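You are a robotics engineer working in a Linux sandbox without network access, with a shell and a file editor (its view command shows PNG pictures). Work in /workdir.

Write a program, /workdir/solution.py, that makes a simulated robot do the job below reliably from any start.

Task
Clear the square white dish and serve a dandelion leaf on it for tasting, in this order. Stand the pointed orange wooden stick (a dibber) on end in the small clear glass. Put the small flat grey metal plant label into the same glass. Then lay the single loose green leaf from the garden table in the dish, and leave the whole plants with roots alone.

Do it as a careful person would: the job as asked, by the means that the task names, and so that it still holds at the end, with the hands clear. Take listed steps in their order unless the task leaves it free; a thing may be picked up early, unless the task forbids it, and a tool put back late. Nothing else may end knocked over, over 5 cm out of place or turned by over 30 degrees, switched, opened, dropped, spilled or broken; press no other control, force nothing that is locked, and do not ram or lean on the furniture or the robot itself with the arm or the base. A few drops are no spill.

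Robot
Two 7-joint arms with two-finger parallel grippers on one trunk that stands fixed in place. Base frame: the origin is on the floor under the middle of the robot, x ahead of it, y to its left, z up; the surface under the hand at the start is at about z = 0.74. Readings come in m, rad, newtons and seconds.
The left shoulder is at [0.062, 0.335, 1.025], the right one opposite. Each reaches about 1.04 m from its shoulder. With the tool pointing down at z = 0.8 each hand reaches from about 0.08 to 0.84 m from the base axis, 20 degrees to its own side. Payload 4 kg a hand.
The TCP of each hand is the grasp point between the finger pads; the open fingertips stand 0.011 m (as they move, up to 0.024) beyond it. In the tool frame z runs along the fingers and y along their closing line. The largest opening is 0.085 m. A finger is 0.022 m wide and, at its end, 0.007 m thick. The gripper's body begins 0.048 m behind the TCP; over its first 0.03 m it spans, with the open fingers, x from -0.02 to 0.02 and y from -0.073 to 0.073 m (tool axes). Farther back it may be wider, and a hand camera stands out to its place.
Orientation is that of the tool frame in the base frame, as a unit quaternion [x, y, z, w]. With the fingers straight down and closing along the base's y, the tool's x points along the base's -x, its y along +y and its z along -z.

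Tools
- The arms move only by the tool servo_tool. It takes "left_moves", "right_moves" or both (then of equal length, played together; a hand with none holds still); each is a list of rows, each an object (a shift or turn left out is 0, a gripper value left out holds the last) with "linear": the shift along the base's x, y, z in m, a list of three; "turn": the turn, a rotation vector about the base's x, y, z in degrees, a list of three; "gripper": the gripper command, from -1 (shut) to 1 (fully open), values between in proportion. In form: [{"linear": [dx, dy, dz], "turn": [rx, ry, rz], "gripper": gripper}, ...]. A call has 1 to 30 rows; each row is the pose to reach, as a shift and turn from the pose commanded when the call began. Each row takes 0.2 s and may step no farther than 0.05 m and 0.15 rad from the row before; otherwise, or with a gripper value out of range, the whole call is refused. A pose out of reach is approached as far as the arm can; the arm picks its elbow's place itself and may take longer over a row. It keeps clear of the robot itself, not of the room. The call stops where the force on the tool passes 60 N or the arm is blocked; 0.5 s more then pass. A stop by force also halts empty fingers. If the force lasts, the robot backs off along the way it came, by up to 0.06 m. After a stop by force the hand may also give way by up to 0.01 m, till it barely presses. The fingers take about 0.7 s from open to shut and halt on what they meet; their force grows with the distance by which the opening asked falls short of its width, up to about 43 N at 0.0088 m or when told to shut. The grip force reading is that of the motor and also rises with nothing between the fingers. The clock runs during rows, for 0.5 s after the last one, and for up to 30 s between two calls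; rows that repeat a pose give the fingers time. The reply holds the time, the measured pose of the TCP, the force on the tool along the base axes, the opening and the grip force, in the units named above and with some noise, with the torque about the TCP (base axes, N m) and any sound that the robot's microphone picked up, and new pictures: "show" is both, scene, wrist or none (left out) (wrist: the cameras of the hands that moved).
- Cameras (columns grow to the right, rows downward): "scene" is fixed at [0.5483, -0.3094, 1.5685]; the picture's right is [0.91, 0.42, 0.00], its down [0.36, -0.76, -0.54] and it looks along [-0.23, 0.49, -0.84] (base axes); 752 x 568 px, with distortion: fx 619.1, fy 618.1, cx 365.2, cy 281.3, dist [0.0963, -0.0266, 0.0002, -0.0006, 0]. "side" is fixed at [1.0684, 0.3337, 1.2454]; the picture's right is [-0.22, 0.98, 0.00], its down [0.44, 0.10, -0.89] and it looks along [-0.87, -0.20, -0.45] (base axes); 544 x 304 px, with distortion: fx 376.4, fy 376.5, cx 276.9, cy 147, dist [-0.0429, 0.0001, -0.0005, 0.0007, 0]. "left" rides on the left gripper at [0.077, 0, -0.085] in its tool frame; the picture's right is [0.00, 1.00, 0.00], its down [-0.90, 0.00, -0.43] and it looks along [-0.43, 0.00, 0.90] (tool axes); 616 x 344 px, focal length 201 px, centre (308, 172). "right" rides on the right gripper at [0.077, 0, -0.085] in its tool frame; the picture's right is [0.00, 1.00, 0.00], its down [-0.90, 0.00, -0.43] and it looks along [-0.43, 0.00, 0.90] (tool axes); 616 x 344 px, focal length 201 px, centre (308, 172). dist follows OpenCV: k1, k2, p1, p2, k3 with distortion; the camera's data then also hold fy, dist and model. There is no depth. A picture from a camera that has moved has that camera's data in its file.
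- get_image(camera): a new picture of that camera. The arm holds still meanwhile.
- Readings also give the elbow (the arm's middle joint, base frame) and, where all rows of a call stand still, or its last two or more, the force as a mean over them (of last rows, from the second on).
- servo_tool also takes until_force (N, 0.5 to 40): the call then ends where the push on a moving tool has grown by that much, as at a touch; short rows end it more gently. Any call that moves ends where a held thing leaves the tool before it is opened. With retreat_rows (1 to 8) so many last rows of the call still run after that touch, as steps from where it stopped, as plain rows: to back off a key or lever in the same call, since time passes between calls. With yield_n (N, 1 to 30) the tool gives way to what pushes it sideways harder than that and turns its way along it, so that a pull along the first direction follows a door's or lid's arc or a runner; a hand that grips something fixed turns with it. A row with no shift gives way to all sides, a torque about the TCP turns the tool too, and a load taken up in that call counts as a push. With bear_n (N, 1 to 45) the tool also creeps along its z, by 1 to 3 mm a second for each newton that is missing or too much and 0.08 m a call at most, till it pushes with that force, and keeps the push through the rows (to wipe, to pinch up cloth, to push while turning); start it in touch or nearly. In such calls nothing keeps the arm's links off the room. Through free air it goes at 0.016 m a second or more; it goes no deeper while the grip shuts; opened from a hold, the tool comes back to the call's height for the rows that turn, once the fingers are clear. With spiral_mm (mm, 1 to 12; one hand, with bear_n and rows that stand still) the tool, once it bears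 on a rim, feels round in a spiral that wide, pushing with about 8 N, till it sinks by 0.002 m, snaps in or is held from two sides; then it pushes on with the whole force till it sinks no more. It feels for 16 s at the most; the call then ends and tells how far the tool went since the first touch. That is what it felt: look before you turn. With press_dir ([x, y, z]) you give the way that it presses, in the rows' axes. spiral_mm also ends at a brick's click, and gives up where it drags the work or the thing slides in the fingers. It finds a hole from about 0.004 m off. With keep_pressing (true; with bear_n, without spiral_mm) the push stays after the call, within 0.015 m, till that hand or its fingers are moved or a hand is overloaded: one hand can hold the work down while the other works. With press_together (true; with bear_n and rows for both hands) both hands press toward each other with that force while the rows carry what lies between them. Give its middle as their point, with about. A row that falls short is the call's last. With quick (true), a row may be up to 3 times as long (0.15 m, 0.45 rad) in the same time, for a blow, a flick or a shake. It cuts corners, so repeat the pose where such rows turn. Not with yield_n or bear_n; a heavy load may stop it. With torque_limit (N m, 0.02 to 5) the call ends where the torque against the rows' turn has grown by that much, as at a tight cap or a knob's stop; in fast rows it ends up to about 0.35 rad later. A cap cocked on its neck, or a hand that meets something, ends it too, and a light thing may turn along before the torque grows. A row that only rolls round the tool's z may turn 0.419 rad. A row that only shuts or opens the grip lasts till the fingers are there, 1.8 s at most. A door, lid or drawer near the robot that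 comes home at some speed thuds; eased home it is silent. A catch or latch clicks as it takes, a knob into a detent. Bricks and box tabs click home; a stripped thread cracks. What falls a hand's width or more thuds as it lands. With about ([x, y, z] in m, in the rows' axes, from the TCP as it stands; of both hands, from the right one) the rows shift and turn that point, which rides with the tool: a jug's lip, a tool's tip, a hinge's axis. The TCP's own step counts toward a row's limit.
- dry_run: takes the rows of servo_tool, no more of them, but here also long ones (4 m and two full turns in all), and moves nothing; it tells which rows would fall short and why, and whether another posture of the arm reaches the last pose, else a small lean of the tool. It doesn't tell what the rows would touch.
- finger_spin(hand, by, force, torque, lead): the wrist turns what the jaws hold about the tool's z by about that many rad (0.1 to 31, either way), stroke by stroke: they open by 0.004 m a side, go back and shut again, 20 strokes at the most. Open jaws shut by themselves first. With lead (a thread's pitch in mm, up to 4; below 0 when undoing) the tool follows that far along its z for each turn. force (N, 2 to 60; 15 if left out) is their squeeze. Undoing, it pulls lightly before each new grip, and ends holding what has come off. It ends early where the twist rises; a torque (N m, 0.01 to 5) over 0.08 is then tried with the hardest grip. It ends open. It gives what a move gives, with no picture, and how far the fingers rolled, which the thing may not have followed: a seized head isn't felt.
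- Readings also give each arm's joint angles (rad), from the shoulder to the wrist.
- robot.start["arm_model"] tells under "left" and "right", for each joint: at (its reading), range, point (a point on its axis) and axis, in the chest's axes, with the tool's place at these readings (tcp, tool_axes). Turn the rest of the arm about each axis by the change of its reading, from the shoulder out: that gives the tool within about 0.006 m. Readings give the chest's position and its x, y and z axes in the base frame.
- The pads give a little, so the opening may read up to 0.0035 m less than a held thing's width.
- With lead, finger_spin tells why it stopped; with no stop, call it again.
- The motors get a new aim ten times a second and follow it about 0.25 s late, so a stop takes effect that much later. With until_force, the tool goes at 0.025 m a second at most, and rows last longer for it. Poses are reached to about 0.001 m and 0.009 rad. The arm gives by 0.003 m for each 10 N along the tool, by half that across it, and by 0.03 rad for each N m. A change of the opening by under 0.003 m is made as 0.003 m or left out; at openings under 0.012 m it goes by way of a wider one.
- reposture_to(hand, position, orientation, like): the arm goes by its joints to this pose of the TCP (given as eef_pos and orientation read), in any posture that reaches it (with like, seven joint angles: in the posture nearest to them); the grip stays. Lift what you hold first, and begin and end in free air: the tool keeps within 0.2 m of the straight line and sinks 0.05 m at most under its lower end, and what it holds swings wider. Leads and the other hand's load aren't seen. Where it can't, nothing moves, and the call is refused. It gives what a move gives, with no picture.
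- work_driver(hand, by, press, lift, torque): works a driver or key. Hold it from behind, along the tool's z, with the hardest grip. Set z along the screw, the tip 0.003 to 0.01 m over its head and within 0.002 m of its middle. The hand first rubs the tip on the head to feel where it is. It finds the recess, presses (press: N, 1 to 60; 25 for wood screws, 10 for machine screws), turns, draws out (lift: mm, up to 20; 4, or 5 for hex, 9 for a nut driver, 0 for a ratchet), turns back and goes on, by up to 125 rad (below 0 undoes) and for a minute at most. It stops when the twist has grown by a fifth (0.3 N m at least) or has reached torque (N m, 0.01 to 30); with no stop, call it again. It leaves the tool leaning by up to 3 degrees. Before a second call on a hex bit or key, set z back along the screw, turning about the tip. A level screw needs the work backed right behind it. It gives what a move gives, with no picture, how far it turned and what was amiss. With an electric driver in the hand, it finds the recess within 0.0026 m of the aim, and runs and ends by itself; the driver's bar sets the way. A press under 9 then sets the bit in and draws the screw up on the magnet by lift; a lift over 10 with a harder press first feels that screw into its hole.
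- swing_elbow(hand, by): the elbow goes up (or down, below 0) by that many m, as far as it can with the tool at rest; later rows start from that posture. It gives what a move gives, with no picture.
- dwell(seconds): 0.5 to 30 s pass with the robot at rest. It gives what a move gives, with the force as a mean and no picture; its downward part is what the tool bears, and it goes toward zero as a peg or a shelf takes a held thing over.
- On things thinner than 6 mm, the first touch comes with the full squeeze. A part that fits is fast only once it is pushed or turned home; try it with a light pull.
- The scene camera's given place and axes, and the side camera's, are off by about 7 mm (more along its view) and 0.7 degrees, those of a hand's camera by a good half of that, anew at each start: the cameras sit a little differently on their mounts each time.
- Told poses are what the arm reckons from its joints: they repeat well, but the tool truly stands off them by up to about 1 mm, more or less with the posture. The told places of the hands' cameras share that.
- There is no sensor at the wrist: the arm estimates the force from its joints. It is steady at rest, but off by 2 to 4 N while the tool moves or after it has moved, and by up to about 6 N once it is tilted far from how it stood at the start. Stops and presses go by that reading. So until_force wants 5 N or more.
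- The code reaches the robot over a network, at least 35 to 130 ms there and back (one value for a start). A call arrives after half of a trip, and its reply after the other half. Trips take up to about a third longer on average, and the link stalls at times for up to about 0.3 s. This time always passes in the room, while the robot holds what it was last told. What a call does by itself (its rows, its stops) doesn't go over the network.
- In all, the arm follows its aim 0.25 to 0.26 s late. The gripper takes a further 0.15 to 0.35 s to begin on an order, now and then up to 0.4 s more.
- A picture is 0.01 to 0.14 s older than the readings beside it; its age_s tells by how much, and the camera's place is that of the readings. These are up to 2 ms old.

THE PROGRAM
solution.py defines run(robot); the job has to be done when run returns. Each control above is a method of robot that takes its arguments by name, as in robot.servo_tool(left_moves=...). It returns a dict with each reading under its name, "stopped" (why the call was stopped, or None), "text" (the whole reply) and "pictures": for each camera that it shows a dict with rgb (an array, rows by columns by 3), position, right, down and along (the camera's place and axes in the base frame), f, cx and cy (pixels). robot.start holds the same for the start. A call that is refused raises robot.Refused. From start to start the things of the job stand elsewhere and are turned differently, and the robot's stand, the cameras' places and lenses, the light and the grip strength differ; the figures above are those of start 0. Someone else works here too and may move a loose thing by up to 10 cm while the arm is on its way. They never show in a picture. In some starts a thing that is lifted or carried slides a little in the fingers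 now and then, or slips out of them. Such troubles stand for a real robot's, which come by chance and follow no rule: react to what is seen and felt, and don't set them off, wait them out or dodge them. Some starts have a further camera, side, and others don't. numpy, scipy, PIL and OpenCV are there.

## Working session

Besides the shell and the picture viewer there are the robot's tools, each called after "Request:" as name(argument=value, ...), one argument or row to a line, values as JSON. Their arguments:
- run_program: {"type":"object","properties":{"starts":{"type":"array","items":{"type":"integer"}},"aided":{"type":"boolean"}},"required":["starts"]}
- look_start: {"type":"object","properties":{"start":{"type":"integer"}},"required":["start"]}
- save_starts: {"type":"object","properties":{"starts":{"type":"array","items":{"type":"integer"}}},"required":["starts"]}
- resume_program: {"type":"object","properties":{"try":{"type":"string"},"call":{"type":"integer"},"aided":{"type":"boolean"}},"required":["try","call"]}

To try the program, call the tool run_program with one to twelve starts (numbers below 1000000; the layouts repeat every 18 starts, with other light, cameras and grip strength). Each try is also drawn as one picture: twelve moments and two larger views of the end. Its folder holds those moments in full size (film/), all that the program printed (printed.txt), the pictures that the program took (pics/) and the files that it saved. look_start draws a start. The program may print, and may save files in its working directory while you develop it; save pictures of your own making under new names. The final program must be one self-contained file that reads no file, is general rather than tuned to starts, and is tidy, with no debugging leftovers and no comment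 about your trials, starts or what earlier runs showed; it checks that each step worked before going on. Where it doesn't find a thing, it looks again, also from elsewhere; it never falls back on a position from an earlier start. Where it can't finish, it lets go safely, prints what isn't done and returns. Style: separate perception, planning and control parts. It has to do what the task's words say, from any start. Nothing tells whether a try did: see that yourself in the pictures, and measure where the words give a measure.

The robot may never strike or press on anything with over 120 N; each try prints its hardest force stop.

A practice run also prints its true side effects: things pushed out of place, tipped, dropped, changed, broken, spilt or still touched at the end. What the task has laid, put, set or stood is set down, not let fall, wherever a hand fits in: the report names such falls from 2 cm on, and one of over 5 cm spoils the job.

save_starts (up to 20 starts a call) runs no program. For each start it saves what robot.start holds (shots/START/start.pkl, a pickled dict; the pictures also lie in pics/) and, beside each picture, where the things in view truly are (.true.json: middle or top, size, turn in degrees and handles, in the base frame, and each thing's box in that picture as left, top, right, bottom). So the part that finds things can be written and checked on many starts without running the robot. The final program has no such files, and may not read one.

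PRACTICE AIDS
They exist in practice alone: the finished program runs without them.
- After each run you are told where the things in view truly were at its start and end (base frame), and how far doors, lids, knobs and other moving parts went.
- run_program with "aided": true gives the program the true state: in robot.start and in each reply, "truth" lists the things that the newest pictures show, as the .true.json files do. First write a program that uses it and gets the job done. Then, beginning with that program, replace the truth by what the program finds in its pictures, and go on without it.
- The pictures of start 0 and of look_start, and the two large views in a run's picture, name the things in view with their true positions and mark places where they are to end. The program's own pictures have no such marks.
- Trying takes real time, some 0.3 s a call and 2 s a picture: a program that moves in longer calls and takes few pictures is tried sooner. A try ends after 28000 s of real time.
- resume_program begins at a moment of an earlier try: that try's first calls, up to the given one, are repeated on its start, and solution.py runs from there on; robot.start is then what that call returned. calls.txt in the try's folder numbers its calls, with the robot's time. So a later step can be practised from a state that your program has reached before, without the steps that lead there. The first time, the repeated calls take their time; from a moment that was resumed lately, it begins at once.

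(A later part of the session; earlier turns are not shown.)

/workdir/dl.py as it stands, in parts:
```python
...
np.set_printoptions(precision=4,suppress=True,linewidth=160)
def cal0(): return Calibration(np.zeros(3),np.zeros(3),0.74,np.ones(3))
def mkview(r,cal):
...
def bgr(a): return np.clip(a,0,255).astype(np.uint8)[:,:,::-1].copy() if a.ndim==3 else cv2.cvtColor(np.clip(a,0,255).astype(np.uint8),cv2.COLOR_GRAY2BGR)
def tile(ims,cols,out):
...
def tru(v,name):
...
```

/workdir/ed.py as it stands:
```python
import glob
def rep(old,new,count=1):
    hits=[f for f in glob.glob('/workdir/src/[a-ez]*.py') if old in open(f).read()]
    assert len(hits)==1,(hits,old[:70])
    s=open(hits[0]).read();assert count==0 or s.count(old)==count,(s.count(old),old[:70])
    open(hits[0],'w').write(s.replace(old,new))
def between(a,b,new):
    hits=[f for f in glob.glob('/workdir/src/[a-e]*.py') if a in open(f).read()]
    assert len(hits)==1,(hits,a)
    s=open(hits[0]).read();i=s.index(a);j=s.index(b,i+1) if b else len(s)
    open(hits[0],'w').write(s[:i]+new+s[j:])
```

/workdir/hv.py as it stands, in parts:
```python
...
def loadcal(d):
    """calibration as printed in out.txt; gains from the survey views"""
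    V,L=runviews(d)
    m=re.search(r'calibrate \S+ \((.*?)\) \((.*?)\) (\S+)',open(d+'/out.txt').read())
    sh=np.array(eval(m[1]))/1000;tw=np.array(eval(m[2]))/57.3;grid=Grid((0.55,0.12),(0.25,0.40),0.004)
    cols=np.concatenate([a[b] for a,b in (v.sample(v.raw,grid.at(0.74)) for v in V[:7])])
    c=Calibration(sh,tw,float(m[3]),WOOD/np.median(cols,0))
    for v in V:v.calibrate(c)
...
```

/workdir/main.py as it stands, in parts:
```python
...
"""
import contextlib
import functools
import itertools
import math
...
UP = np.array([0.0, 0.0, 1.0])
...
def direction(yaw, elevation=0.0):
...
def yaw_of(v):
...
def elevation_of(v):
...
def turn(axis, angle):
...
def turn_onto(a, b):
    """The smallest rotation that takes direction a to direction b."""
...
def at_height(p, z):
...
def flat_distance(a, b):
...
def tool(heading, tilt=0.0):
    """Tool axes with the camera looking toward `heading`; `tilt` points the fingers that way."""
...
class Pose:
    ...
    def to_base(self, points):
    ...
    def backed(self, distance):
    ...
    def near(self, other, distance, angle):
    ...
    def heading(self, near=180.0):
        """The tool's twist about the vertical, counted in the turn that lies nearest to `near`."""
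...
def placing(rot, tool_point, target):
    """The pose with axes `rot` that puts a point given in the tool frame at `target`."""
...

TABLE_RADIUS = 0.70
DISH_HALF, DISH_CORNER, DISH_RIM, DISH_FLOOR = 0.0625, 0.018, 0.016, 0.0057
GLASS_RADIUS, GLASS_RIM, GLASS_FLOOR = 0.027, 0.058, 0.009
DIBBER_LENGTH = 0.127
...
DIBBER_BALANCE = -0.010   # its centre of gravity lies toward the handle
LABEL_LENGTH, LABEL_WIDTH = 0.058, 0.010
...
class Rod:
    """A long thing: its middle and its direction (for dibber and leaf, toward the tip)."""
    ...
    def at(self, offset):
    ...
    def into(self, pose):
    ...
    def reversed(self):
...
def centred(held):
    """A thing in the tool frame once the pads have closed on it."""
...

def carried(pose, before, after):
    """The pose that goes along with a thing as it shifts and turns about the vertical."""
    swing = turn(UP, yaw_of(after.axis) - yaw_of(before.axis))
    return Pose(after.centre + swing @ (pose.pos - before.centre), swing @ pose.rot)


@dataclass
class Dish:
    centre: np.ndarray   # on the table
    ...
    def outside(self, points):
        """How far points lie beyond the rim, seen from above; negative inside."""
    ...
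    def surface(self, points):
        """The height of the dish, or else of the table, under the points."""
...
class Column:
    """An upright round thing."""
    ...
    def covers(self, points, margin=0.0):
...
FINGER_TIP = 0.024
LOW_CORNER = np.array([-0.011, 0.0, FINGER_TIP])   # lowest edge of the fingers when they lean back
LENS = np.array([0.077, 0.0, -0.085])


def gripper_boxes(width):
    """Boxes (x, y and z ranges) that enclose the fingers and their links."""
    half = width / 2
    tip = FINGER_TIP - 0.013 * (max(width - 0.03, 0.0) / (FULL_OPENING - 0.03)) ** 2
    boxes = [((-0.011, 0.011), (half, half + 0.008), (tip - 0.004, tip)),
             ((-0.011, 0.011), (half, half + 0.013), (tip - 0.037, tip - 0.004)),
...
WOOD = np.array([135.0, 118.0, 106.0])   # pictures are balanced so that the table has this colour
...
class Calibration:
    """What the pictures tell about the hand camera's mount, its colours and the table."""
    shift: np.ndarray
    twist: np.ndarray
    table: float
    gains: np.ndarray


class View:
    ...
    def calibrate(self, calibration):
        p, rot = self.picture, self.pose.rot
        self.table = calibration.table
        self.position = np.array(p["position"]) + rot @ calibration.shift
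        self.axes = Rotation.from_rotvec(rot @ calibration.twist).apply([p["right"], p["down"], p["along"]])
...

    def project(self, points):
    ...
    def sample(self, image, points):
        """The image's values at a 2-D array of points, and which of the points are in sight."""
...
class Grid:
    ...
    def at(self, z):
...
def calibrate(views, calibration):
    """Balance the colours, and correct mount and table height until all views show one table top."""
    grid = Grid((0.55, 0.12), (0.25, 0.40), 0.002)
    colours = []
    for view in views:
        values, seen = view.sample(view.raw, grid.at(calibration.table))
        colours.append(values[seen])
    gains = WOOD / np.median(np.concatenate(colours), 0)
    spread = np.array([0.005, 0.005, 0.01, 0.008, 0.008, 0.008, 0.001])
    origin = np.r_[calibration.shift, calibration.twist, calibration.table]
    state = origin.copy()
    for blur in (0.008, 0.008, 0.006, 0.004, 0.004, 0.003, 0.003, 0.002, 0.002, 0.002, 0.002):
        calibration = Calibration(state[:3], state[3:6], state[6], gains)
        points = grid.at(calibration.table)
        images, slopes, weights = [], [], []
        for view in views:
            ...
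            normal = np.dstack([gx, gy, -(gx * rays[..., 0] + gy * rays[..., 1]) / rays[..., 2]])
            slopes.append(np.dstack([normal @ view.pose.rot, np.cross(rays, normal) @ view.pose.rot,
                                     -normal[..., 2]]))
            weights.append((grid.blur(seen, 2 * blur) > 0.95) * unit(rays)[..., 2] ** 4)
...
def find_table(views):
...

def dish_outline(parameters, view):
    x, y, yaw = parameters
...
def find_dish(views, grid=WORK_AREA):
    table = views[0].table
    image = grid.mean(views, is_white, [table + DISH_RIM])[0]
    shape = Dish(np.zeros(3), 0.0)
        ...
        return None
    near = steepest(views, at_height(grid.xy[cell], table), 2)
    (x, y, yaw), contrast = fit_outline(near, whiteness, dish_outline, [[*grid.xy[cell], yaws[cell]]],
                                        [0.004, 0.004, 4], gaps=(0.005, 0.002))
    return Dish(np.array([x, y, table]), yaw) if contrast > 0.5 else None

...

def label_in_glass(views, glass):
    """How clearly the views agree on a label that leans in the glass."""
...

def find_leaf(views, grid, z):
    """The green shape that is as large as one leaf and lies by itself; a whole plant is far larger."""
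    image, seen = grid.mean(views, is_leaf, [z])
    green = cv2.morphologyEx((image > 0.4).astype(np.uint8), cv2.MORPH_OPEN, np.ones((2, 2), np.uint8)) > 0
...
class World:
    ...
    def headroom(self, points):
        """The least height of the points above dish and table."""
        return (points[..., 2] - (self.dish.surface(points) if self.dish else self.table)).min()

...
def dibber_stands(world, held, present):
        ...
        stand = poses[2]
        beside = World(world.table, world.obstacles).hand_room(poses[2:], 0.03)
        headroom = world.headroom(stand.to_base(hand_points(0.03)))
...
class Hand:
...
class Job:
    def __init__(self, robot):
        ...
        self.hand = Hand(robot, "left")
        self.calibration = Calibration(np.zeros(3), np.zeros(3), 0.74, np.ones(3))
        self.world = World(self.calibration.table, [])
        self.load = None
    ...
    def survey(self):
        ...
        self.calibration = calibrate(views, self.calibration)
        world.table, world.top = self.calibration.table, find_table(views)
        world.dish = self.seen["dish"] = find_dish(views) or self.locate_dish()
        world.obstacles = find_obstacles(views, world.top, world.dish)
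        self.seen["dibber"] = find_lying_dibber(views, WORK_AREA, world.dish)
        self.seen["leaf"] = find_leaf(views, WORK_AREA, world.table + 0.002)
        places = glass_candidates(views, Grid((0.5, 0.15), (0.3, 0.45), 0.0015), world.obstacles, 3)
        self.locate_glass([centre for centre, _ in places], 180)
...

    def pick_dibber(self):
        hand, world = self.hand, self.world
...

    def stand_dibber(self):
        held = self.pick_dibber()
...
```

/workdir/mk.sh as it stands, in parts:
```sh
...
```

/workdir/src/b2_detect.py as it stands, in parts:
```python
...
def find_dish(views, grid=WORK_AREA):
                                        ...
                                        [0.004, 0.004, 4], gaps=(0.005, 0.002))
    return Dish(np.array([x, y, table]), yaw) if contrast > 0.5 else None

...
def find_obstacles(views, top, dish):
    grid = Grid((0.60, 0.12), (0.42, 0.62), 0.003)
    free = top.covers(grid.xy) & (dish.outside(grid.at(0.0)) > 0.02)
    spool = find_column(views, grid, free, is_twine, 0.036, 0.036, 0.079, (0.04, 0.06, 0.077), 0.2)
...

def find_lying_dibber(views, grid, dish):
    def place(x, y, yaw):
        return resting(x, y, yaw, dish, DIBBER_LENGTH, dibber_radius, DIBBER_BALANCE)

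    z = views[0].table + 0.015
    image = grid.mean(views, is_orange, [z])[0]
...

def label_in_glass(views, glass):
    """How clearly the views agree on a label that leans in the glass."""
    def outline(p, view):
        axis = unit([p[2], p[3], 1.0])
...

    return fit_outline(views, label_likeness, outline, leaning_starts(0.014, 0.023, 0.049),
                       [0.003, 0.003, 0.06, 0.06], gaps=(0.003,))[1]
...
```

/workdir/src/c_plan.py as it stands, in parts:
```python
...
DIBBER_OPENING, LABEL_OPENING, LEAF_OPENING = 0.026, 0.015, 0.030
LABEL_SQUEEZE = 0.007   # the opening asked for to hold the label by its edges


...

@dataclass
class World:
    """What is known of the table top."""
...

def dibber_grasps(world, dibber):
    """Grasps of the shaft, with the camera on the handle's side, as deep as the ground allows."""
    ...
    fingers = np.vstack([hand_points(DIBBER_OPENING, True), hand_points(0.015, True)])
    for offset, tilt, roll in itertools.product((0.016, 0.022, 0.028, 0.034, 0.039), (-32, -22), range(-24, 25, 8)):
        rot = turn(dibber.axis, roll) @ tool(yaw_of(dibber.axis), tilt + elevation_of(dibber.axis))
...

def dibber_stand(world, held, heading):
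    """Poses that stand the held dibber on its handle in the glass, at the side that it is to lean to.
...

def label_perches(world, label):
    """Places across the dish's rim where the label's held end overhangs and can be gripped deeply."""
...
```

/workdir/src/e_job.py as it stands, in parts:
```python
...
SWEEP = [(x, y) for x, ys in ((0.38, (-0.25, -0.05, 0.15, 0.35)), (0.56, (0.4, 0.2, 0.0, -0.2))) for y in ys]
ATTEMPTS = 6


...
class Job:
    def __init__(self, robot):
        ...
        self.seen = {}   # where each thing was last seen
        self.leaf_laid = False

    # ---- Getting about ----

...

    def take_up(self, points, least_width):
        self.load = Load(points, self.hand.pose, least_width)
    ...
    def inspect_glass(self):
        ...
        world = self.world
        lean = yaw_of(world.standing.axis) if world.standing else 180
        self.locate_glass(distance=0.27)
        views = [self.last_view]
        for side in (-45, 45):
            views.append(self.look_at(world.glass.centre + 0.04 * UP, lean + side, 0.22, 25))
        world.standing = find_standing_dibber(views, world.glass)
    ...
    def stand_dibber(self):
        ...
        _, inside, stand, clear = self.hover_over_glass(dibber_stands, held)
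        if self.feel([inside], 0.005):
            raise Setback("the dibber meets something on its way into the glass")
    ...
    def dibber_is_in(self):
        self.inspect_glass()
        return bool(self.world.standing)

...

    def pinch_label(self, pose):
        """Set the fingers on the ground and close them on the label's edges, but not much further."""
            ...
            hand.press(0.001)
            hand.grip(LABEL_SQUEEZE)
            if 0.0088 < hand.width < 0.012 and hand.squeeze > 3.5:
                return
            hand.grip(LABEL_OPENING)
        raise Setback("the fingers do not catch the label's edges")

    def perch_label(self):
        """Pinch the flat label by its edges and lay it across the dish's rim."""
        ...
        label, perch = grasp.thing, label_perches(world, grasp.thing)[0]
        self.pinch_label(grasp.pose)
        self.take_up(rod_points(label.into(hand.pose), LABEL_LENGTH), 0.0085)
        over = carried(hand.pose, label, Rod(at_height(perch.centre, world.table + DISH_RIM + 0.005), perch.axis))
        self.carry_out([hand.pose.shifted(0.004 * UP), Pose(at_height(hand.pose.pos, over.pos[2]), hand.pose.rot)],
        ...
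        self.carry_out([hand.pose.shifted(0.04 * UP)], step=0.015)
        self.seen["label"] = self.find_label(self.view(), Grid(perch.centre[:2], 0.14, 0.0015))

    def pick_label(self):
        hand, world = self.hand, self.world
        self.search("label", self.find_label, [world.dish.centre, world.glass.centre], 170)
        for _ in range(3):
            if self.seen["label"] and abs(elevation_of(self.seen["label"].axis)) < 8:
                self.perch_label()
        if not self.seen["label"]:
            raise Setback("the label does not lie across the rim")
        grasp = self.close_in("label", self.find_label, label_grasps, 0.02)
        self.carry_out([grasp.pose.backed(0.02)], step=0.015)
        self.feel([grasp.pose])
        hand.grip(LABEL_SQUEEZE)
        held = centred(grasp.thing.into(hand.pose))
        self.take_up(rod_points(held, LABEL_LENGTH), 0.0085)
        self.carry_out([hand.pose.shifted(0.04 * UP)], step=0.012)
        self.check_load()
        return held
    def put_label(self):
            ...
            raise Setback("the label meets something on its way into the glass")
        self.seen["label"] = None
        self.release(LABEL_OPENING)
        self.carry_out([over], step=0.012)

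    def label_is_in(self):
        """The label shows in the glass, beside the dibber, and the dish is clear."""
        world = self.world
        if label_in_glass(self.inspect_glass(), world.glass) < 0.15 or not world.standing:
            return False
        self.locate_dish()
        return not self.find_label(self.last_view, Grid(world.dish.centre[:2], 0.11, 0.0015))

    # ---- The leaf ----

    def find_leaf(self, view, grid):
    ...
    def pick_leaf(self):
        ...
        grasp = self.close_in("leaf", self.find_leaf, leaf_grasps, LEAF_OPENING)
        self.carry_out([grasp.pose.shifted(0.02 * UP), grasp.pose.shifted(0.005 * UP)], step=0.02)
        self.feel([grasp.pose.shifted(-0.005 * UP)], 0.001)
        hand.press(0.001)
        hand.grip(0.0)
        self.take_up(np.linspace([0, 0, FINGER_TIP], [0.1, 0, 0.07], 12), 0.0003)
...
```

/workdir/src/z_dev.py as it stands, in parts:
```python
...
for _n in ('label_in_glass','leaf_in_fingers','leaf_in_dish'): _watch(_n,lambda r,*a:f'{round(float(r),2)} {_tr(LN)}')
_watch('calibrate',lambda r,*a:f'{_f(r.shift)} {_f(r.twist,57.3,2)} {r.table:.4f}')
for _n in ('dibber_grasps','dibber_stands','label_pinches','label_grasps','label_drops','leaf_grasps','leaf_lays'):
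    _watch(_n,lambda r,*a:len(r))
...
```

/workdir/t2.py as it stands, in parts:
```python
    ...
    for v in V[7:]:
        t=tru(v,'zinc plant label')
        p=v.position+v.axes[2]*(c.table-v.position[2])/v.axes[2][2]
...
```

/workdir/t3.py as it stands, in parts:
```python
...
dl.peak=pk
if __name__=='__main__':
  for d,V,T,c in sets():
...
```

View /workdir/m.png

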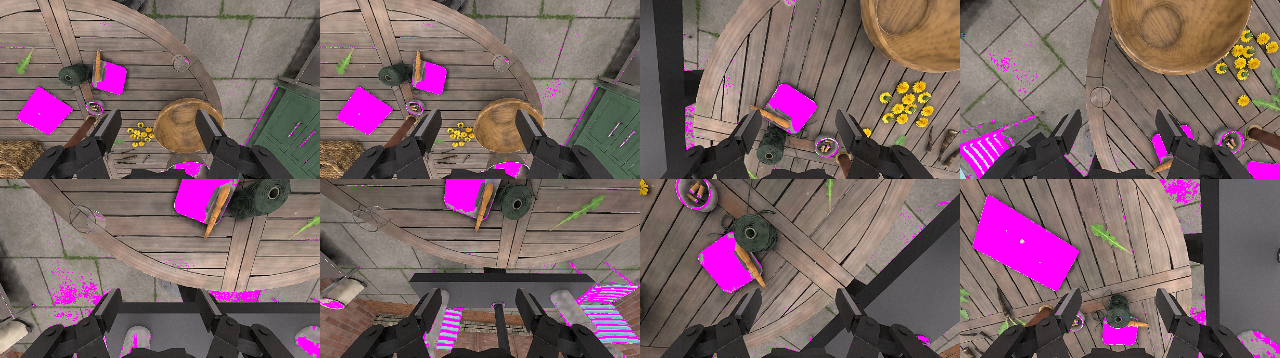

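```bash
cd /workdir && cat > t1.py <<'E'
from ed import *
rep("yaw) if contrast > 0.5 else None","yaw) if contrast > 0.38 else None")
rep("free = top.covers(grid.xy) & (dish.outside(grid.at(0.0)) > 0.02)","free = top.covers(grid.xy) & (dish is None or dish.outside(grid.at(0.0)) > 0.02)")
rep('''        world.dish = self.seen["dish"] = find_dish(views) or self.locate_dish()
        world.obstacles = find_obstacles(views, world.top, world.dish)
''','''        world.dish = self.seen["dish"] = find_dish(views)
        world.obstacles = find_obstacles(views, world.top, world.dish)
        if not world.dish:
            self.locate_dish()
''')
E
python t1.py; python t4.py
```

```text
0.001 38 0.7432 [ 2.6 -0.3 -0.1] [[0.1, -0.3, 2.9], [-0.1, 0.4, 2.9], [0.5, 0.9, 4.0], [0.7, 0.9, 3.9]]
1e-6 38 0.7400 [2.6 0.3 2.4] [[0.4, -0.6, -0.3], [0.6, -0.2, -0.3], None, [1.9, 0.3, 0.7]]
0.001 43 0.7422 [-1.3 -2.2  1. ] [[-0.8, 1.7, 1.9], [-0.7, 1.4, 1.9], [-0.5, 2.1, 1.9], [-0.4, 2.0, 1.9]]
1e-6 43 0.7400 [-1.7 -1.6  2.3] [[-1.0, 1.2, -0.3], [-0.7, 1.0, -0.3], [-0.5, 1.5, -0.3], [-0.5, 1.5, -0.3]]
0.001 50 0.7405 [-0.1 -1.   0.9] [[0.7, -1.3, 0.2], [0.9, -1.7, 0.2], [-0.5, -0.8, 0.3], [-0.3, -1.4, 0.3]]
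1e-6 50 0.7400 [-0.2 -0.9  1.2] [[0.5, -1.3, -0.3], [0.8, -1.7, -0.3], [-0.4, -0.4, -0.1], [-0.2, -1.3, -0.1]]
0.001 45 0.7401 [ 1.6 -0.1 -2.9] [[0.9, -0.0, -0.2], [1.3, -0.3, -0.2], [1.0, 0.4, 1.2], [1.0, 0.5, 1.2]]
1e-6 45 0.7400 [ 1.6 -0.1 -2.8] [[0.9, -0.0, -0.3], [1.3, -0.3, -0.3], [1.0, 0.5, 1.1], [1.0, 0.5, 1.1]]
0.001 47 0.7408 [ 8.5 -5.1 -0.1] [[0.3, -1.4, 0.5], [0.5, -1.0, 0.5], [-0.2, -1.4, 0.9], [-0.7, -1.4, 0.9]]
1e-6 47 0.7400 [ 8.3 -5.   0.4] [[0.3, -1.5, -0.3], [0.5, -1.1, -0.3], [-0.2, -1.5, 0.1], [-0.4, -1.5, 0.1]]
```

```bash
cd /workdir && cat > t1.py <<'E'
from ed import *
import re,glob
rep("TABLE_RADIUS = 0.70\n","TABLE, TABLE_RADIUS = 0.74, 0.70\n")
rep('''    """What the pictures tell about the hand camera's mount, its colours and the table."""''','''    """What the pictures tell about the hand camera's mount and its colours."""''')
rep("    table: float\n    gains","    gains")
rep("        self.table = calibration.table\n","")
rep("correct mount and table height until all views show one table top","correct the camera's mount until all views show one table top")
rep('''    colours = []
    for view in views:
        values, seen = view.sample(view.raw, grid.at(calibration.table))
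''','''    points, colours = grid.at(TABLE), []
    for view in views:
        values, seen = view.sample(view.raw, points)
''')
rep("0.008, 0.008, 0.008, 0.001])","0.008, 0.008, 0.008])")
rep("np.r_[calibration.shift, calibration.twist, calibration.table]","np.r_[calibration.shift, calibration.twist]")
rep("Calibration(state[:3], state[3:6], state[6], gains)","Calibration(state[:3], state[3:], gains)",2)
rep("        points = grid.at(calibration.table)\n","")
rep('''np.cross(rays, normal) @ view.pose.rot,
                                     -normal[..., 2]]))''','''np.cross(rays, normal) @ view.pose.rot]))''')
rep("    table = views[0].table\n","")
rep("[table + DISH_RIM]","[TABLE + DISH_RIM]");rep("grid.xy[cell], table)","grid.xy[cell], TABLE)");rep("np.array([x, y, table])","np.array([x, y, TABLE])")
rep("    table: float\n    obstacles","    obstacles")
rep("else self.table))","else TABLE))")
rep("World(world.table, world.obstacles)","World(world.obstacles)",2)
rep('''Calibration(np.zeros(3), np.zeros(3), 0.74, np.ones(3))
        self.world = World(self.calibration.table, [])''','''Calibration(np.zeros(3), np.zeros(3), np.ones(3))
        self.world = World([])''')
rep("world.table, world.top = self.calibration.table, find_table(views)","world.top = find_table(views)")
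for f in glob.glob('src/[b-e]*.py'):
    s=open(f).read();s=re.sub(r"(self\.world|world|views\[0\]|view)\.table\b","TABLE",s);open(f,'w').write(s)
rep("lambda p, view: (at_height(p, TABLE)","lambda p, _: (at_height(p, TABLE)")
rep("def dish_outline(parameters, view):","def dish_outline(parameters, _):")
rep(" {r.table:.4f}'","'")
rep("def find_leaf(views, grid, z):","def find_leaf(views, grid):")
rep("    image, seen = grid.mean(views, is_leaf, [z])","    z = TABLE + 0.002\n    image, seen = grid.mean(views, is_leaf, [z])")
rep("find_leaf(views, WORK_AREA, TABLE + 0.002)","find_leaf(views, WORK_AREA)")
rep("find_leaf([view], grid, TABLE + 0.002)","find_leaf([view], grid)")
E
python t1.py; sed -i 's/np.zeros(3),0.74,np.ones(3)/np.zeros(3),np.ones(3)/; s/c=Calibration(\*pickle.load(open(.\/workdir\/cal.pkl.,.rb.))\[d\])/q=pickle.load(open("\/workdir\/cal.pkl","rb"))[d];c=Calibration(q[0],q[1],q[3])/' dl.py; sed -i 's/ (\\S+)'"'"',open(d+.\/out.txt.).read())/'"'"',open(d+"\/out.txt").read())/; s/Calibration(sh,tw,float(m\[3\]),/Calibration(sh,tw,/; s/c.table/TABLE/g' hv.py t2.py t3.py; sh mk.sh; grep -n "table" main.py | grep -v '#\|"""' ; cat > gl.py <<'E'
from hv import *
import os
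def glassviews(dirs):
    out=[]
    for d in dirs:
        V,L,c=loadcal(d);txt=open(d+'/out.txt').read()
        gc=[(int(a),b) for a,b in re.findall(r"c(\d+)\] glass_candidates \S+ \[\('\((.*?)\)'",txt)]
        for m in re.finditer(r"c(\d+)\] find_standing_dibber \S+ (\S+)[^\n]*\n([^\n]*)",txt):
            if m[2]=='None':continue
            vs=[v for v in V if v.call<=int(m[1])][-3:]
            g=Column(np.r_[np.array(eval([b for a,b in gc if a<=int(m[1])][-1]))/1000,TABLE],GLASS_RADIUS,GLASS_RIM)
            t=[tru(v,'zinc plant label') for v in vs];t=[x for x in t if x]
            pos=bool(t) and flat_distance(t[0]['centre'],g.centre)<0.026 if vs[0].truth else 'label_in_glass' in m[3]
            out.append((os.path.basename(d),vs,g,pos))
    return out
def show(G,f,out='m.png',cols=9):
    ims=[]
    for n,vs,g,p in G:
        for i,v in enumerate(vs):
            u,w=v.project(g.centre+0.035*UP)
            a=cv2.resize(cv2.getRectSubPix(bgr(v.rgb*1.2),(70,70),(float(u),float(w))),None,fx=2.05,fy=2.05,interpolation=cv2.INTER_CUBIC)
            if i==0:cv2.putText(a,'%s %d %.2f'%(n.split('start')[1],p,f(vs,g)),(3,14),0,0.5,(0,0,255),1)
            ims.append(a)
    tile(ims,cols,out)
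if __name__=='__main__':
    G=glassviews(sorted(glob.glob('runs/025*')))
    print([(n[-2:],int(p),round(float(label_in_glass(vs,g)),2)) for n,vs,g,p in G])
    show([x for x in G if x[3]]+[x for x in G if not x[3]][:4],label_in_glass)
E
python gl.py
```

```text
unused: [] []
long: []
462:def find_table(views):
1196:        world.top = find_table(views)
[('37', 0, 0.1), ('37', 0, 0.11), ('37', 1, 0.58), ('38', 0, 0.2), ('38', 1, 0.57), ('40', 0, 0.04), ('40', 1, 0.54), ('41', 0, 0.21), ('41', 1, 0.22), ('43', 0, 0.15), ('43', 0, 0.14), ('43', 0, 0.14), ('43', 0, 0.14), ('43', 0, 0.14), ('43', 0, 0.12), ('43', 0, 0.18), ('50', 0, 0.25), ('50', 1, 0.25)]
```

View /workdir/m.png

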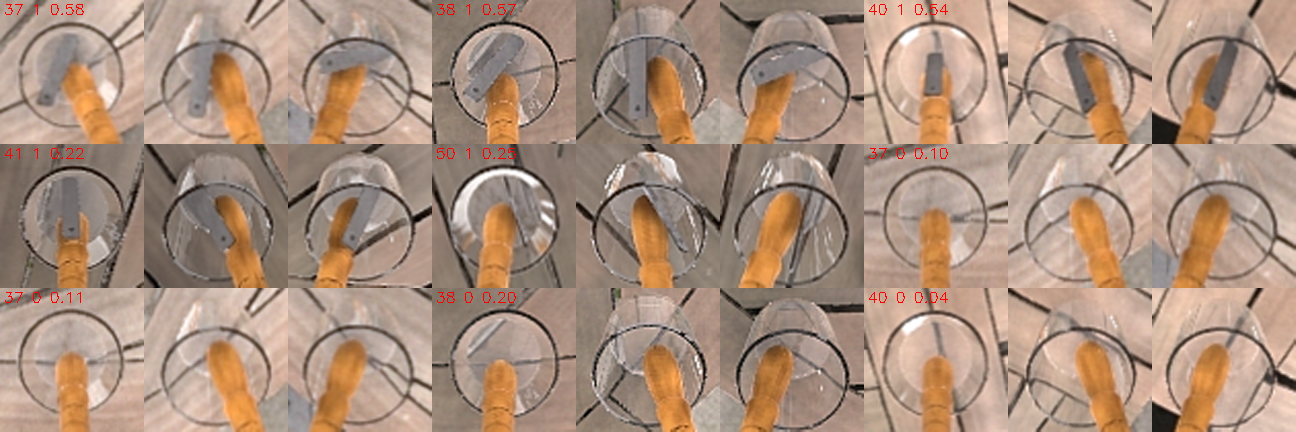

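```bash
cd /workdir && cat > t1.py <<'E'
from ed import *
rep("import contextlib\n","import contextlib\nimport copy\n")
rep('''def label_in_glass(views, glass):
    """How clearly the views agree on a label that leans in the glass."""
''','''def news(view, earlier, point):
    """The view with all painted out that an earlier one from about the same place shows too, near the point."""
    corners = point + 0.05 * np.array([direction(yaw) for yaw in (0, 90, 180, 270)])
    warp = cv2.getPerspectiveTransform(*(v.project(corners).astype(np.float32) for v in (earlier, view)))
    old = cv2.warpPerspective(earlier.rgb, warp, view.open.shape[::-1])
    change = np.abs(cv2.GaussianBlur(np.log((view.rgb + 20) / (old + 20)), (0, 0), 1.0)).max(-1)
    painted = copy.copy(view)
    painted.rgb = np.where(change[..., None] > 0.09, view.rgb, WOOD.astype(np.float32))
    return painted


def label_in_glass(views, earlier, glass):
    """How clearly the views agree on a label that leans in the glass and is not in the earlier views."""
''')
rep('''    return fit_outline(views, label_likeness, outline, leaning_starts(0.014''','''    views = [news(*pair, glass.centre + 0.02 * UP) for pair in zip(views, earlier)]
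    return fit_outline(views, label_likeness, outline, leaning_starts(0.014''')
E
python t1.py; cat > t1.py <<'E'
from gl import *
G=glassviews(sorted(glob.glob('runs/025*')));first={};S=[]
for n,vs,g,p in G:
    if n not in first: first[n]=vs;continue
    s=label_in_glass(vs,first[n],g);print(n[-2:],int(p),'%.2f'%s,end=' | ')
    S.append((n,[news(a,b,g.centre+0.02*UP) for a,b in zip(vs,first[n])],g,p))
show([x for x in S if x[3]]+[x for x in S if not x[3]][:4],lambda *a:0)
E
python t1.py
```

```text
37 0 0.07 | 37 1 0.67 | 38 1 0.54 | 40 1 0.55 | 41 1 0.33 | 43 0 0.03 | 43 0 0.06 | 43 0 0.02 | 43 0 0.12 | 43 0 0.05 | 43 0 0.11 | 50 1 0.23 | 
```

View /workdir/m.png

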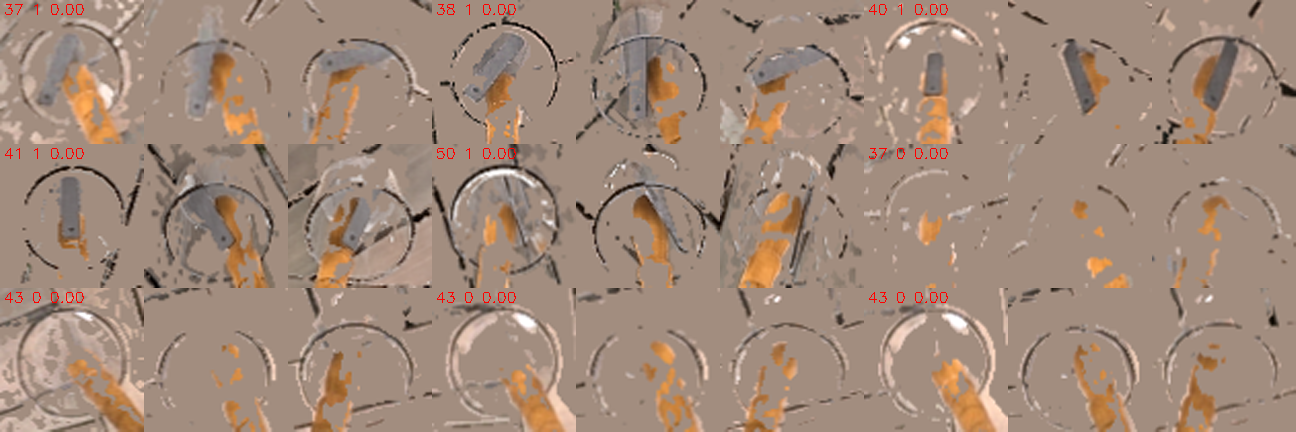

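```bash
cd /workdir && cat > t1.py <<'E'
from ed import *
rep("LABEL_SQUEEZE = 0.007   # the opening asked for to hold the label by its edges\n","")
rep('''def label_perches(world, label):''','''def label_drags(world, label):
    """Ways to draw the label, under the shut fingers' low edge, to where it can be pinched."""
    options = []
    points = rod_points(label, LABEL_LENGTH)
    spot = label.at(0.0 if abs(label.axis[2]) < 0.05 else -math.copysign(0.016, label.axis[2]))
    presses = [placing(tool(yaw_of(label.axis) + swing, -15), LOW_CORNER, spot) for swing in (90, -90, 0, 180)]
    for yaw, distance in itertools.product(range(0, 360, 30), (0.016, 0.032)):
        shift = distance * direction(yaw)
        goal = resting_label(*(label.centre + shift)[:2], yaw_of(label.axis), world.dish)
        level = abs(goal.axis[2]) < 0.02 and abs(goal.centre[2] - 0.001 - world.dish.surface(spot)) < 0.002
        way = np.vstack([points + shift / 2, points + shift])
        if level and world.headroom(way) > -0.001 and world.room(way) > 0.005 and label_pinches(world, goal):
            space = min(world.room(way[-21:]), np.abs(world.dish.outside(way[-21:])).min(), 0.04)
            for index, press in enumerate(presses):
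                poses = [press.shifted(0.04 * UP), press, press.shifted(shift)]
                if world.hand_room(poses, 0.0) > 0.002 and world.headroom(press.to_base(hand_points(0.0, True))) > 0:
                    options.append((space - 0.3 * distance - 0.01 * (index // 2 + awkwardness(press)), poses))
    return ranked(options)


def label_perches(world, label):''')
rep('''        self.leaf_laid = False

    # ---- Getting''','''        self.lean = 180.0           # the way in which the dibber is stood to lean
        self.glass_views = []       # of the glass with the dibber alone in it
        self.label_is_out = True    # as far as is known
        self.leaf_laid = False

    # ---- Getting''')
rep('''        lean = yaw_of(world.standing.axis) if world.standing else 180
        self.locate_glass(distance=0.27)
''','''        self.locate_glass(heading=self.lean, distance=0.27)
''')
rep("0.04 * UP, lean + side,","0.04 * UP, self.lean + side,")
rep('''        if self.feel([inside], 0.005):''','''        self.lean = stand.heading()
        if self.feel([inside], 0.005):''')
rep('''        self.inspect_glass()
        return bool(''','''        self.glass_views = self.inspect_glass()
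        return bool(''')
between("    def pinch_label(","    def perch_label(",'''    def squeeze_label(self):
        """Close on the label's edges, no harder than it takes to hold it; tells whether they are caught."""
        hand = self.hand
        for width in (0.007, 0.0035):
            hand.grip(width)
            if hand.squeeze > 9.5 or hand.width < LABEL_HELD:
                break
        return LABEL_HELD < hand.width < 0.012

    def set_fingers_down(self, pose):
        self.carry_out([pose.shifted(0.02 * UP), pose.shifted(0.005 * UP)], step=0.02)
        self.feel([pose.shifted(-0.005 * UP)], 0.001)
        self.hand.press(0.001)

    def drag_label(self):
        """Draw the label away from what leaves the fingers no room beside it."""
        hand = self.hand
        _, press, goal = self.approach(label_drags(self.world, self.seen["label"]), "the label", 0.0)
        self.set_fingers_down(press)
        self.carry_out([hand.pose.shifted(goal.pos - press.pos - 0.001 * UP)], step=0.004)
        self.carry_out([hand.pose.shifted(0.04 * UP)], step=0.015)

''')
rep('''        self.pinch_label(grasp.pose)
        self.take_up(rod_points(label.into(hand.pose), LABEL_LENGTH), 0.0085)
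''','''        self.set_fingers_down(grasp.pose)
        if not self.squeeze_label():
            raise Setback("the fingers do not catch the label's edges")
        self.take_up(rod_points(label.into(hand.pose), LABEL_LENGTH), LABEL_HELD)
''')
between('''        self.seen["label"] = self.find_label(self.view(), Grid(perch''',"        grasp = self.close_in(\"label\", self.find_label, label_grasps",'''
    def pick_label(self):
        """Take the label by a raised end; a flat one is first laid across the rim."""
        hand, world = self.hand, self.world
        for _ in range(5):
            self.label_is_out = False
            label = self.search("label", self.find_label, [world.dish.centre, world.glass.centre], 170)
            self.label_is_out = True
            flat = abs(elevation_of(label.axis)) < 8
            if not flat and label_grasps(world, label):
                break
            if flat and label_pinches(world, label):
                self.perch_label()
            else:
                self.drag_label()
''')
rep('''        hand.grip(LABEL_SQUEEZE)
        held = centred(grasp.thing.into(hand.pose))
        self.take_up(rod_points(held, LABEL_LENGTH), 0.0085)
''','''        if not self.squeeze_label():
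            raise Setback("the fingers miss the label's raised end")
        held = centred(grasp.thing.into(hand.pose))
        self.take_up(rod_points(held, LABEL_LENGTH), LABEL_HELD)
''')
rep("ATTEMPTS = 6\n","LABEL_HELD = 0.0085   # the least opening at which the label is still between the fingers\nATTEMPTS = 6\n")
rep('''        self.seen["label"] = None
        self.release(LABEL_OPENING)''','''        self.label_is_out = False
        self.release(LABEL_OPENING)''')
between("    def label_is_in(self):","    # ---- The leaf ----",'''    def label_is_in(self):
        """The label shows in the glass; edge on it shows faintly, which will do if it lies nowhere else."""
        world = self.world
        views = self.inspect_glass()
        clarity = label_in_glass(views, self.glass_views, world.glass)
        if not world.standing or clarity < (0.3 if self.label_is_out else 0.08):
            return False
        return clarity > 0.3 or not self.find_label(views[0], Grid(world.glass.centre[:2], 0.2, 0.0015))

''')
rep('''        self.carry_out([grasp.pose.shifted(0.02 * UP), grasp.pose.shifted(0.005 * UP)], step=0.02)
        self.feel([grasp.pose.shifted(-0.005 * UP)], 0.001)
        hand.press(0.001)
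''','''        self.set_fingers_down(grasp.pose)
''')
s=open('src/e_job.py').read()
i=s.index("    def set_fingers_down");j=s.index("    def drag_label");blk=s[i:j];s=s[:i]+s[j:]
s=s.replace("    def take_up(",blk+"    def take_up(");open('src/e_job.py','w').write(s)
rep("'label_pinches',","'label_drags',")
E
python t1.py; sh mk.sh; cat > t4.py <<'E'
from dl import *
dish=Dish(np.array([0.527,0.191,0.74]),71);world=World([Column(np.array([0.506,0.086,0.74]),0.036,0.079)],None,dish,Column(np.array([0.343,0.22,0.74]),GLASS_RADIUS,GLASS_RIM))
fingers = np.vstack([hand_points(DIBBER_OPENING, True), hand_points(0.015, True)])
for name,(x,y,yaw) in dict(table=(0.42,0.0,100),flip=(0.48,0.162,-19)).items():
    dibber=resting(x,y,yaw,dish,DIBBER_LENGTH,dibber_radius,DIBBER_BALANCE);print(dibber)
    for offset in(0.016,0.028,0.034):
      for tilt in(-32,-22):
        rot = tool(yaw_of(dibber.axis), tilt + elevation_of(dibber.axis))
        pose = placing(rot, [0, 0, FINGER_TIP - 0.008], dibber.at(offset))
        lacking = max(0.0005 - world.headroom(pose.to_base(fingers)), 0.0)
        pose = pose.shifted(lacking * UP)
        print(name,offset,tilt,'lack %.1f'%(lacking*1000),'bite %.1f'%(1000*(dibber.centre[2] + dibber.axis[2] * offset - pose.to_base(LOW_CORNER)[2])),'room %.1f'%(1000*world.hand_room([pose, pose.backed(0.03), pose.shifted(0.04 * UP)], DIBBER_OPENING)))
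E
python t4.py
```

```text
unused: [] []
long: []
Rod(centre=array([0.42  , 0.    , 0.7475]), axis=array([-0.1735,  0.9838, -0.045 ]))
table 0.016 -32 lack 6.5 bite 6.3 room -3.0
table 0.016 -22 lack 5.5 bite 6.3 room 0.1
table 0.028 -32 lack 7.1 bite 5.8 room -2.3
table 0.028 -22 lack 6.1 bite 5.8 room 0.1
table 0.034 -32 lack 7.3 bite 5.5 room -0.3
table 0.034 -22 lack 6.3 bite 5.5 room 0.1
Rod(centre=array([0.48  , 0.162 , 0.7595]), axis=array([ 0.9314, -0.3207, -0.1724]))
flip 0.016 -32 lack 13.0 bite 0.3 room -20.2
flip 0.016 -22 lack 12.3 bite 0.3 room -20.4
flip 0.028 -32 lack 15.1 bite -1.8 room -18.2
flip 0.028 -22 lack 14.4 bite -1.8 room -19.3
flip 0.034 -32 lack 16.1 bite -2.8 room -16.4
flip 0.034 -22 lack 15.4 bite -2.8 room -17.7
```

```bash
cd /workdir && cat > t1.py <<'E'
from ed import *
rep("(0.016, 0.022, 0.028, 0.034, 0.039), (-32, -22), range(-24, 25, 8)):","(0.016, 0.022, 0.028, 0.034, 0.039), (-32, -22, -12), rolls):")
rep('''    options = []
    fingers = np''','''    options, rolls = [], range(-24, 25, 8)
    fingers = np''')
E
python t1.py; cat > t4.py <<'E'
from dl import *
dish=Dish(np.array([0.527,0.191,0.74]),71);world=World([Column(np.array([0.506,0.086,0.74]),0.036,0.079),Column(np.array([0.67,0.102,0.74]),0.04,0.027)],None,dish,Column(np.array([0.343,0.22,0.74]),GLASS_RADIUS,GLASS_RIM))
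rng=np.random.default_rng(0);img=np.full((500,1000,3),255,np.uint8)
def px(p,o=0):return (int(250-(p[1]-0.17)*1700)+o,int(250-(p[0]-0.47)*1700))
for o in(0,500):
    for c in world.obstacles+[world.glass]:cv2.circle(img,px(c.centre,o),int(c.radius*1700),(0,0,0),1)
    cv2.polylines(img,[np.array([px(dish.centre+0.0625*1.414*direction(71+45+90*k),o) for k in range(4)])],True,(0,0,0))
n=b=0
while n<120:
    d=resting(*(rng.normal([0.47,0.165],0.03)),rng.normal(161,45),dish,DIBBER_LENGTH,dibber_radius,DIBBER_BALANCE)
    if world.room(rod_points(d,DIBBER_LENGTH))<0.007:continue
    n+=1;ok=bool(dibber_grasps(world,d));b+=not ok
    cv2.arrowedLine(img,px(d.at(-0.06)),px(d.at(0.06)),(180,220,180) if ok else (0,0,255),1,tipLength=0.04)
print('dibber',b,n)
n=b=g=0;t=time.time()
while n<80:
    d=resting_label(*(rng.normal([0.475,0.19],0.035)),rng.uniform(0,360),dish)
    if world.room(rod_points(d,LABEL_LENGTH))<0.005:continue
    n+=1;flat=abs(elevation_of(d.axis))<8;ok=bool(label_pinches(world,d) if flat else label_grasps(world,d));dr=not ok and bool(label_drags(world,d));b+=not(ok or dr);g+=dr
    cv2.line(img,px(d.at(-0.029),500),px(d.at(0.029),500),(180,220,180) if ok else (255,0,0) if dr else (0,0,255),1)
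print('label none',b,'drag',g,n,time.time()-t);cv2.imwrite('m.png',img)
E
python t4.py
```

```text
dibber 10 120
label none 4 drag 5 80 6.057024002075195
```

View /workdir/m.png

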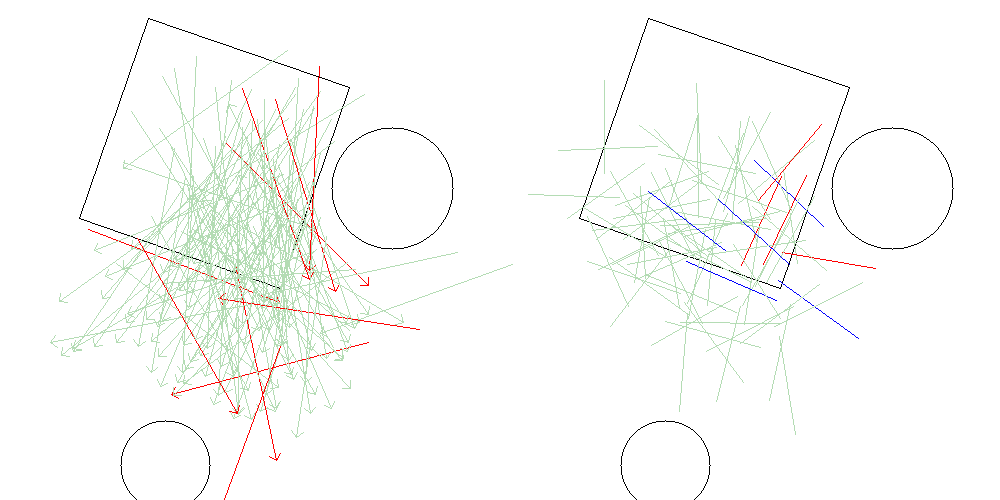

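```bash
cd /workdir && cat > t1.py <<'E'
from ed import *
between("def carried(","@dataclass\nclass Dish",'''def carried(pose, before, after):
    """The pose that goes along with a thing as it shifts, turns about the vertical and tips."""
    swing = turn(UP, yaw_of(after.axis) - yaw_of(before.axis))
    swing = turn_onto(swing @ before.axis, after.axis) @ swing
    return Pose(after.centre + swing @ (pose.pos - before.centre), swing @ pose.rot)


''')
rep('''LOW_CORNER = np.array([-0.011, 0.0, FINGER_TIP])   # lowest edge of the fingers when they lean back
LENS = np.array([0.077, 0.0, -0.085])

''','''LENS = np.array([0.077, 0.0, -0.085])


def low_edge(tilt):
    """The middle of the fingers' lowest edge when the tool is tilted."""
    return np.array([math.copysign(0.011, tilt), 0.0, FINGER_TIP])

''')
rep("LOW_CORNER","low_edge(tilt)",0)
rep('''def find_lying_dibber(views, grid, dish):
    def place(x, y, yaw):
        return resting(x, y, yaw, dish, DIBBER_LENGTH, dibber_radius, DIBBER_BALANCE)

''','''def resting_dibber(x, y, yaw, dish):
    return resting(x, y, yaw, dish, DIBBER_LENGTH, dibber_radius, DIBBER_BALANCE)


def find_lying_dibber(views, grid, dish):
    place = functools.partial(resting_dibber, dish=dish)
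''')
between("def dibber_grasps(","def dibber_stand(",'''def dibber_grasps(world, dibber, offsets=(0.016, 0.022, 0.028, 0.034, 0.039), tilts=(-32, -22, -12)):
    """Grasps of the shaft, with the camera on the handle's side, as deep as the ground allows."""
    options = []
    fingers = np.vstack([hand_points(DIBBER_OPENING, True), hand_points(0.015, True)])
    for offset, tilt, roll in itertools.product(offsets, tilts, range(-24, 25, 8)):
        rot = turn(dibber.axis, roll) @ tool(yaw_of(dibber.axis), tilt + elevation_of(dibber.axis))
        pose = placing(rot, [0, 0, FINGER_TIP - 0.008], dibber.at(offset))
        lacking = max(0.0005 - world.headroom(pose.to_base(fingers)), 0.0)
        pose = pose.shifted(lacking * UP)
        bite = dibber.at(offset)[2] - pose.to_base(low_edge(tilt))[2]
        room = world.hand_room([pose, pose.backed(0.03), pose.shifted(0.04 * UP)], DIBBER_OPENING)
        if bite > 0.0033 and room > 0.002:
            cost = 0.3 * abs(offset - np.mean(offsets)) + 4e-4 * abs(tilt - tilts[0]) + 1e-4 * abs(roll) + lacking
            options.append((min(room, 0.012) - cost, Grasp(pose.backed(0.05), pose, dibber)))
    return ranked(options)


def dibber_holds(world, dibber):
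    """Grasps anywhere along the dibber, good enough to move it to a better place."""
    return dibber_grasps(world, dibber, np.arange(-0.052, 0.053, 0.013), (0, -20, 20, 35))


def dibber_perches(world, grasp):
    """Ways to lay the grasped dibber across the dish's rim, where its shaft is free."""
    options = []
    for side, swing, out in itertools.product(range(4), (0, -20, 20), (0.035, 0.050)):
        yaw = world.dish.yaw + 90 * side + swing
        perch = resting_dibber(*(world.dish.centre + out * direction(yaw))[:2], yaw, world.dish)
        pose = carried(grasp.pose, grasp.thing, perch)
        lacking = max(0.001 - world.headroom(pose.to_base(hand_points(DIBBER_OPENING, True))), 0.002)
        poses = [pose.shifted(0.05 * UP), pose.shifted(lacking * UP)]
        if lacking < 0.01 and world.hand_room(poses, DIBBER_OPENING) > 0.005 and dibber_grasps(world, perch):
            options.append((-lacking - 1e-4 * abs(pose.heading() - grasp.pose.heading()), poses))
    return ranked(options)


''')
between("def label_drags(","def label_perches(",'''def label_drags(world, label):
    """Ways to draw the label, under the shut fingers' low edge, to where it can be pinched."""
    options = []
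    label = label if label.axis[2] > 0 else label.reversed()
    points = rod_points(label, LABEL_LENGTH)
    offsets = (0.0, -0.012, 0.012) if label.axis[2] < 0.05 else (-0.02,)
    for yaw, distance in itertools.product(range(0, 360, 30), (0.016, 0.032)):
        shift = distance * direction(yaw)
        goal = resting_label(*(label.centre + shift)[:2], yaw_of(label.axis), world.dish)
        level = abs(goal.axis[2]) < 0.02 and abs(goal.centre[2] - points[0, 2]) < 0.003
        way = np.vstack([points + shift / 2, points + shift])
        if not (level and world.headroom(way) > -0.001 and world.room(way) > 0.005 and label_pinches(world, goal)):
            continue
        space = min(world.room(points + shift), np.abs(world.dish.outside(points + shift)).min(), 0.04)
        for offset, swing, tilt in itertools.product(offsets, range(0, 360, 45), (-15, 15, -32, 32)):
            press = placing(tool(yaw_of(label.axis) + swing, tilt), low_edge(tilt), label.at(offset))
            poses = [press.shifted(0.04 * UP), press, press.shifted(shift)]
            if world.headroom(press.to_base(hand_points(0.0, True))) > 0 and world.hand_room(poses, 0.0) > 0.003:
                cost = (0.3 * distance + 0.5 * abs(offset) + 1e-4 * abs(swing % 180 - 90) + 2e-4 * abs(tilt)
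                        + 0.01 * awkwardness(press))
                options.append((space - cost, poses))
    return ranked(options)


''')
between("    def pick_dibber(self):","    def stand_dibber(",'''    def grasp_dibber(self, plan):
        hand = self.hand
        grasp = self.close_in("dibber", self.find_dibber, plan, DIBBER_OPENING)
        self.carry_out([grasp.pose.backed(0.025)], step=0.015)
        self.feel([grasp.pose])
        hand.grip(0.0)
        held = centred(grasp.thing.into(hand.pose))
        self.take_up(rod_points(held, DIBBER_LENGTH), 0.005)
        if hand.width > 0.021 or not hand.pose.near(grasp.pose, 0.005, 3):
            raise Setback("the fingers do not sit well on the dibber")
        self.carry_out([hand.pose.shifted(0.05 * UP)], step=0.015)
        return grasp, held

    def perch_dibber(self):
        """Move the dibber from where the fingers cannot get at its shaft."""
        grasp, _ = self.grasp_dibber(dibber_holds)
        over, lay = self.approach(dibber_perches(self.world, grasp), "the dish's rim")
        self.feel([lay])
        self.release(DIBBER_OPENING)
        self.carry_out([over], step=0.015)

    def pick_dibber(self):
        world = self.world
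        for _ in range(2):
            last = self.seen.get("dibber")
            dibber = self.search("dibber", self.find_dibber, [world.dish.centre, world.glass.centre],
                                 last and yaw_of(last.axis) % 360)
            if any(self.hand.reaches([grasp.hover, grasp.pose]) for grasp in dibber_grasps(world, dibber)[:12]):
                break
            self.perch_dibber()
        return self.grasp_dibber(dibber_grasps)[1]

''')
rep('''        over = carried(hand.pose, label, Rod(at_height(perch.centre, TABLE + DISH_RIM + 0.005), perch.axis))
''','''        level = Rod(at_height(perch.centre, TABLE + DISH_RIM + 0.005), direction(yaw_of(perch.axis)))
        over = carried(hand.pose, label, level)
''')
E
python t1.py; sh mk.sh; sed -i 's/n+=1;ok=bool(dibber_grasps(world,d));b+=not ok/n+=1;ok=bool(dibber_grasps(world,d)) or (lambda H:bool(H) and bool(dibber_perches(world,H[0])))(dibber_holds(world,d));b+=not ok/' t4.py; time python t4.py; grep -n "^\[.* c6[4-6]\]" runs/025_start43/out.txt | cut -c1-60; sed -n '64,68p' runs/025_start43/calls.txt | cut -c1-100
```

```text
unused: [] []
long: []
dibber 1 120
label none 2 drag 7 80 7.978364706039429
46:[120.9 c64] inhand rel label true end (-6.1,27.3,11.5) mi
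47:[122.7 c65]    servo (448.1,180.8,782.8) w 0.0137 gf 0.1 
64 120.9 s servo_tool
65 122.7 s servo_tool
66 124.0 s servo_tool
67 124.1 s dry_run
68 126.6 s servo_tool
real	0m39.267s
user	0m39.383s
sys	0m0.052s
```

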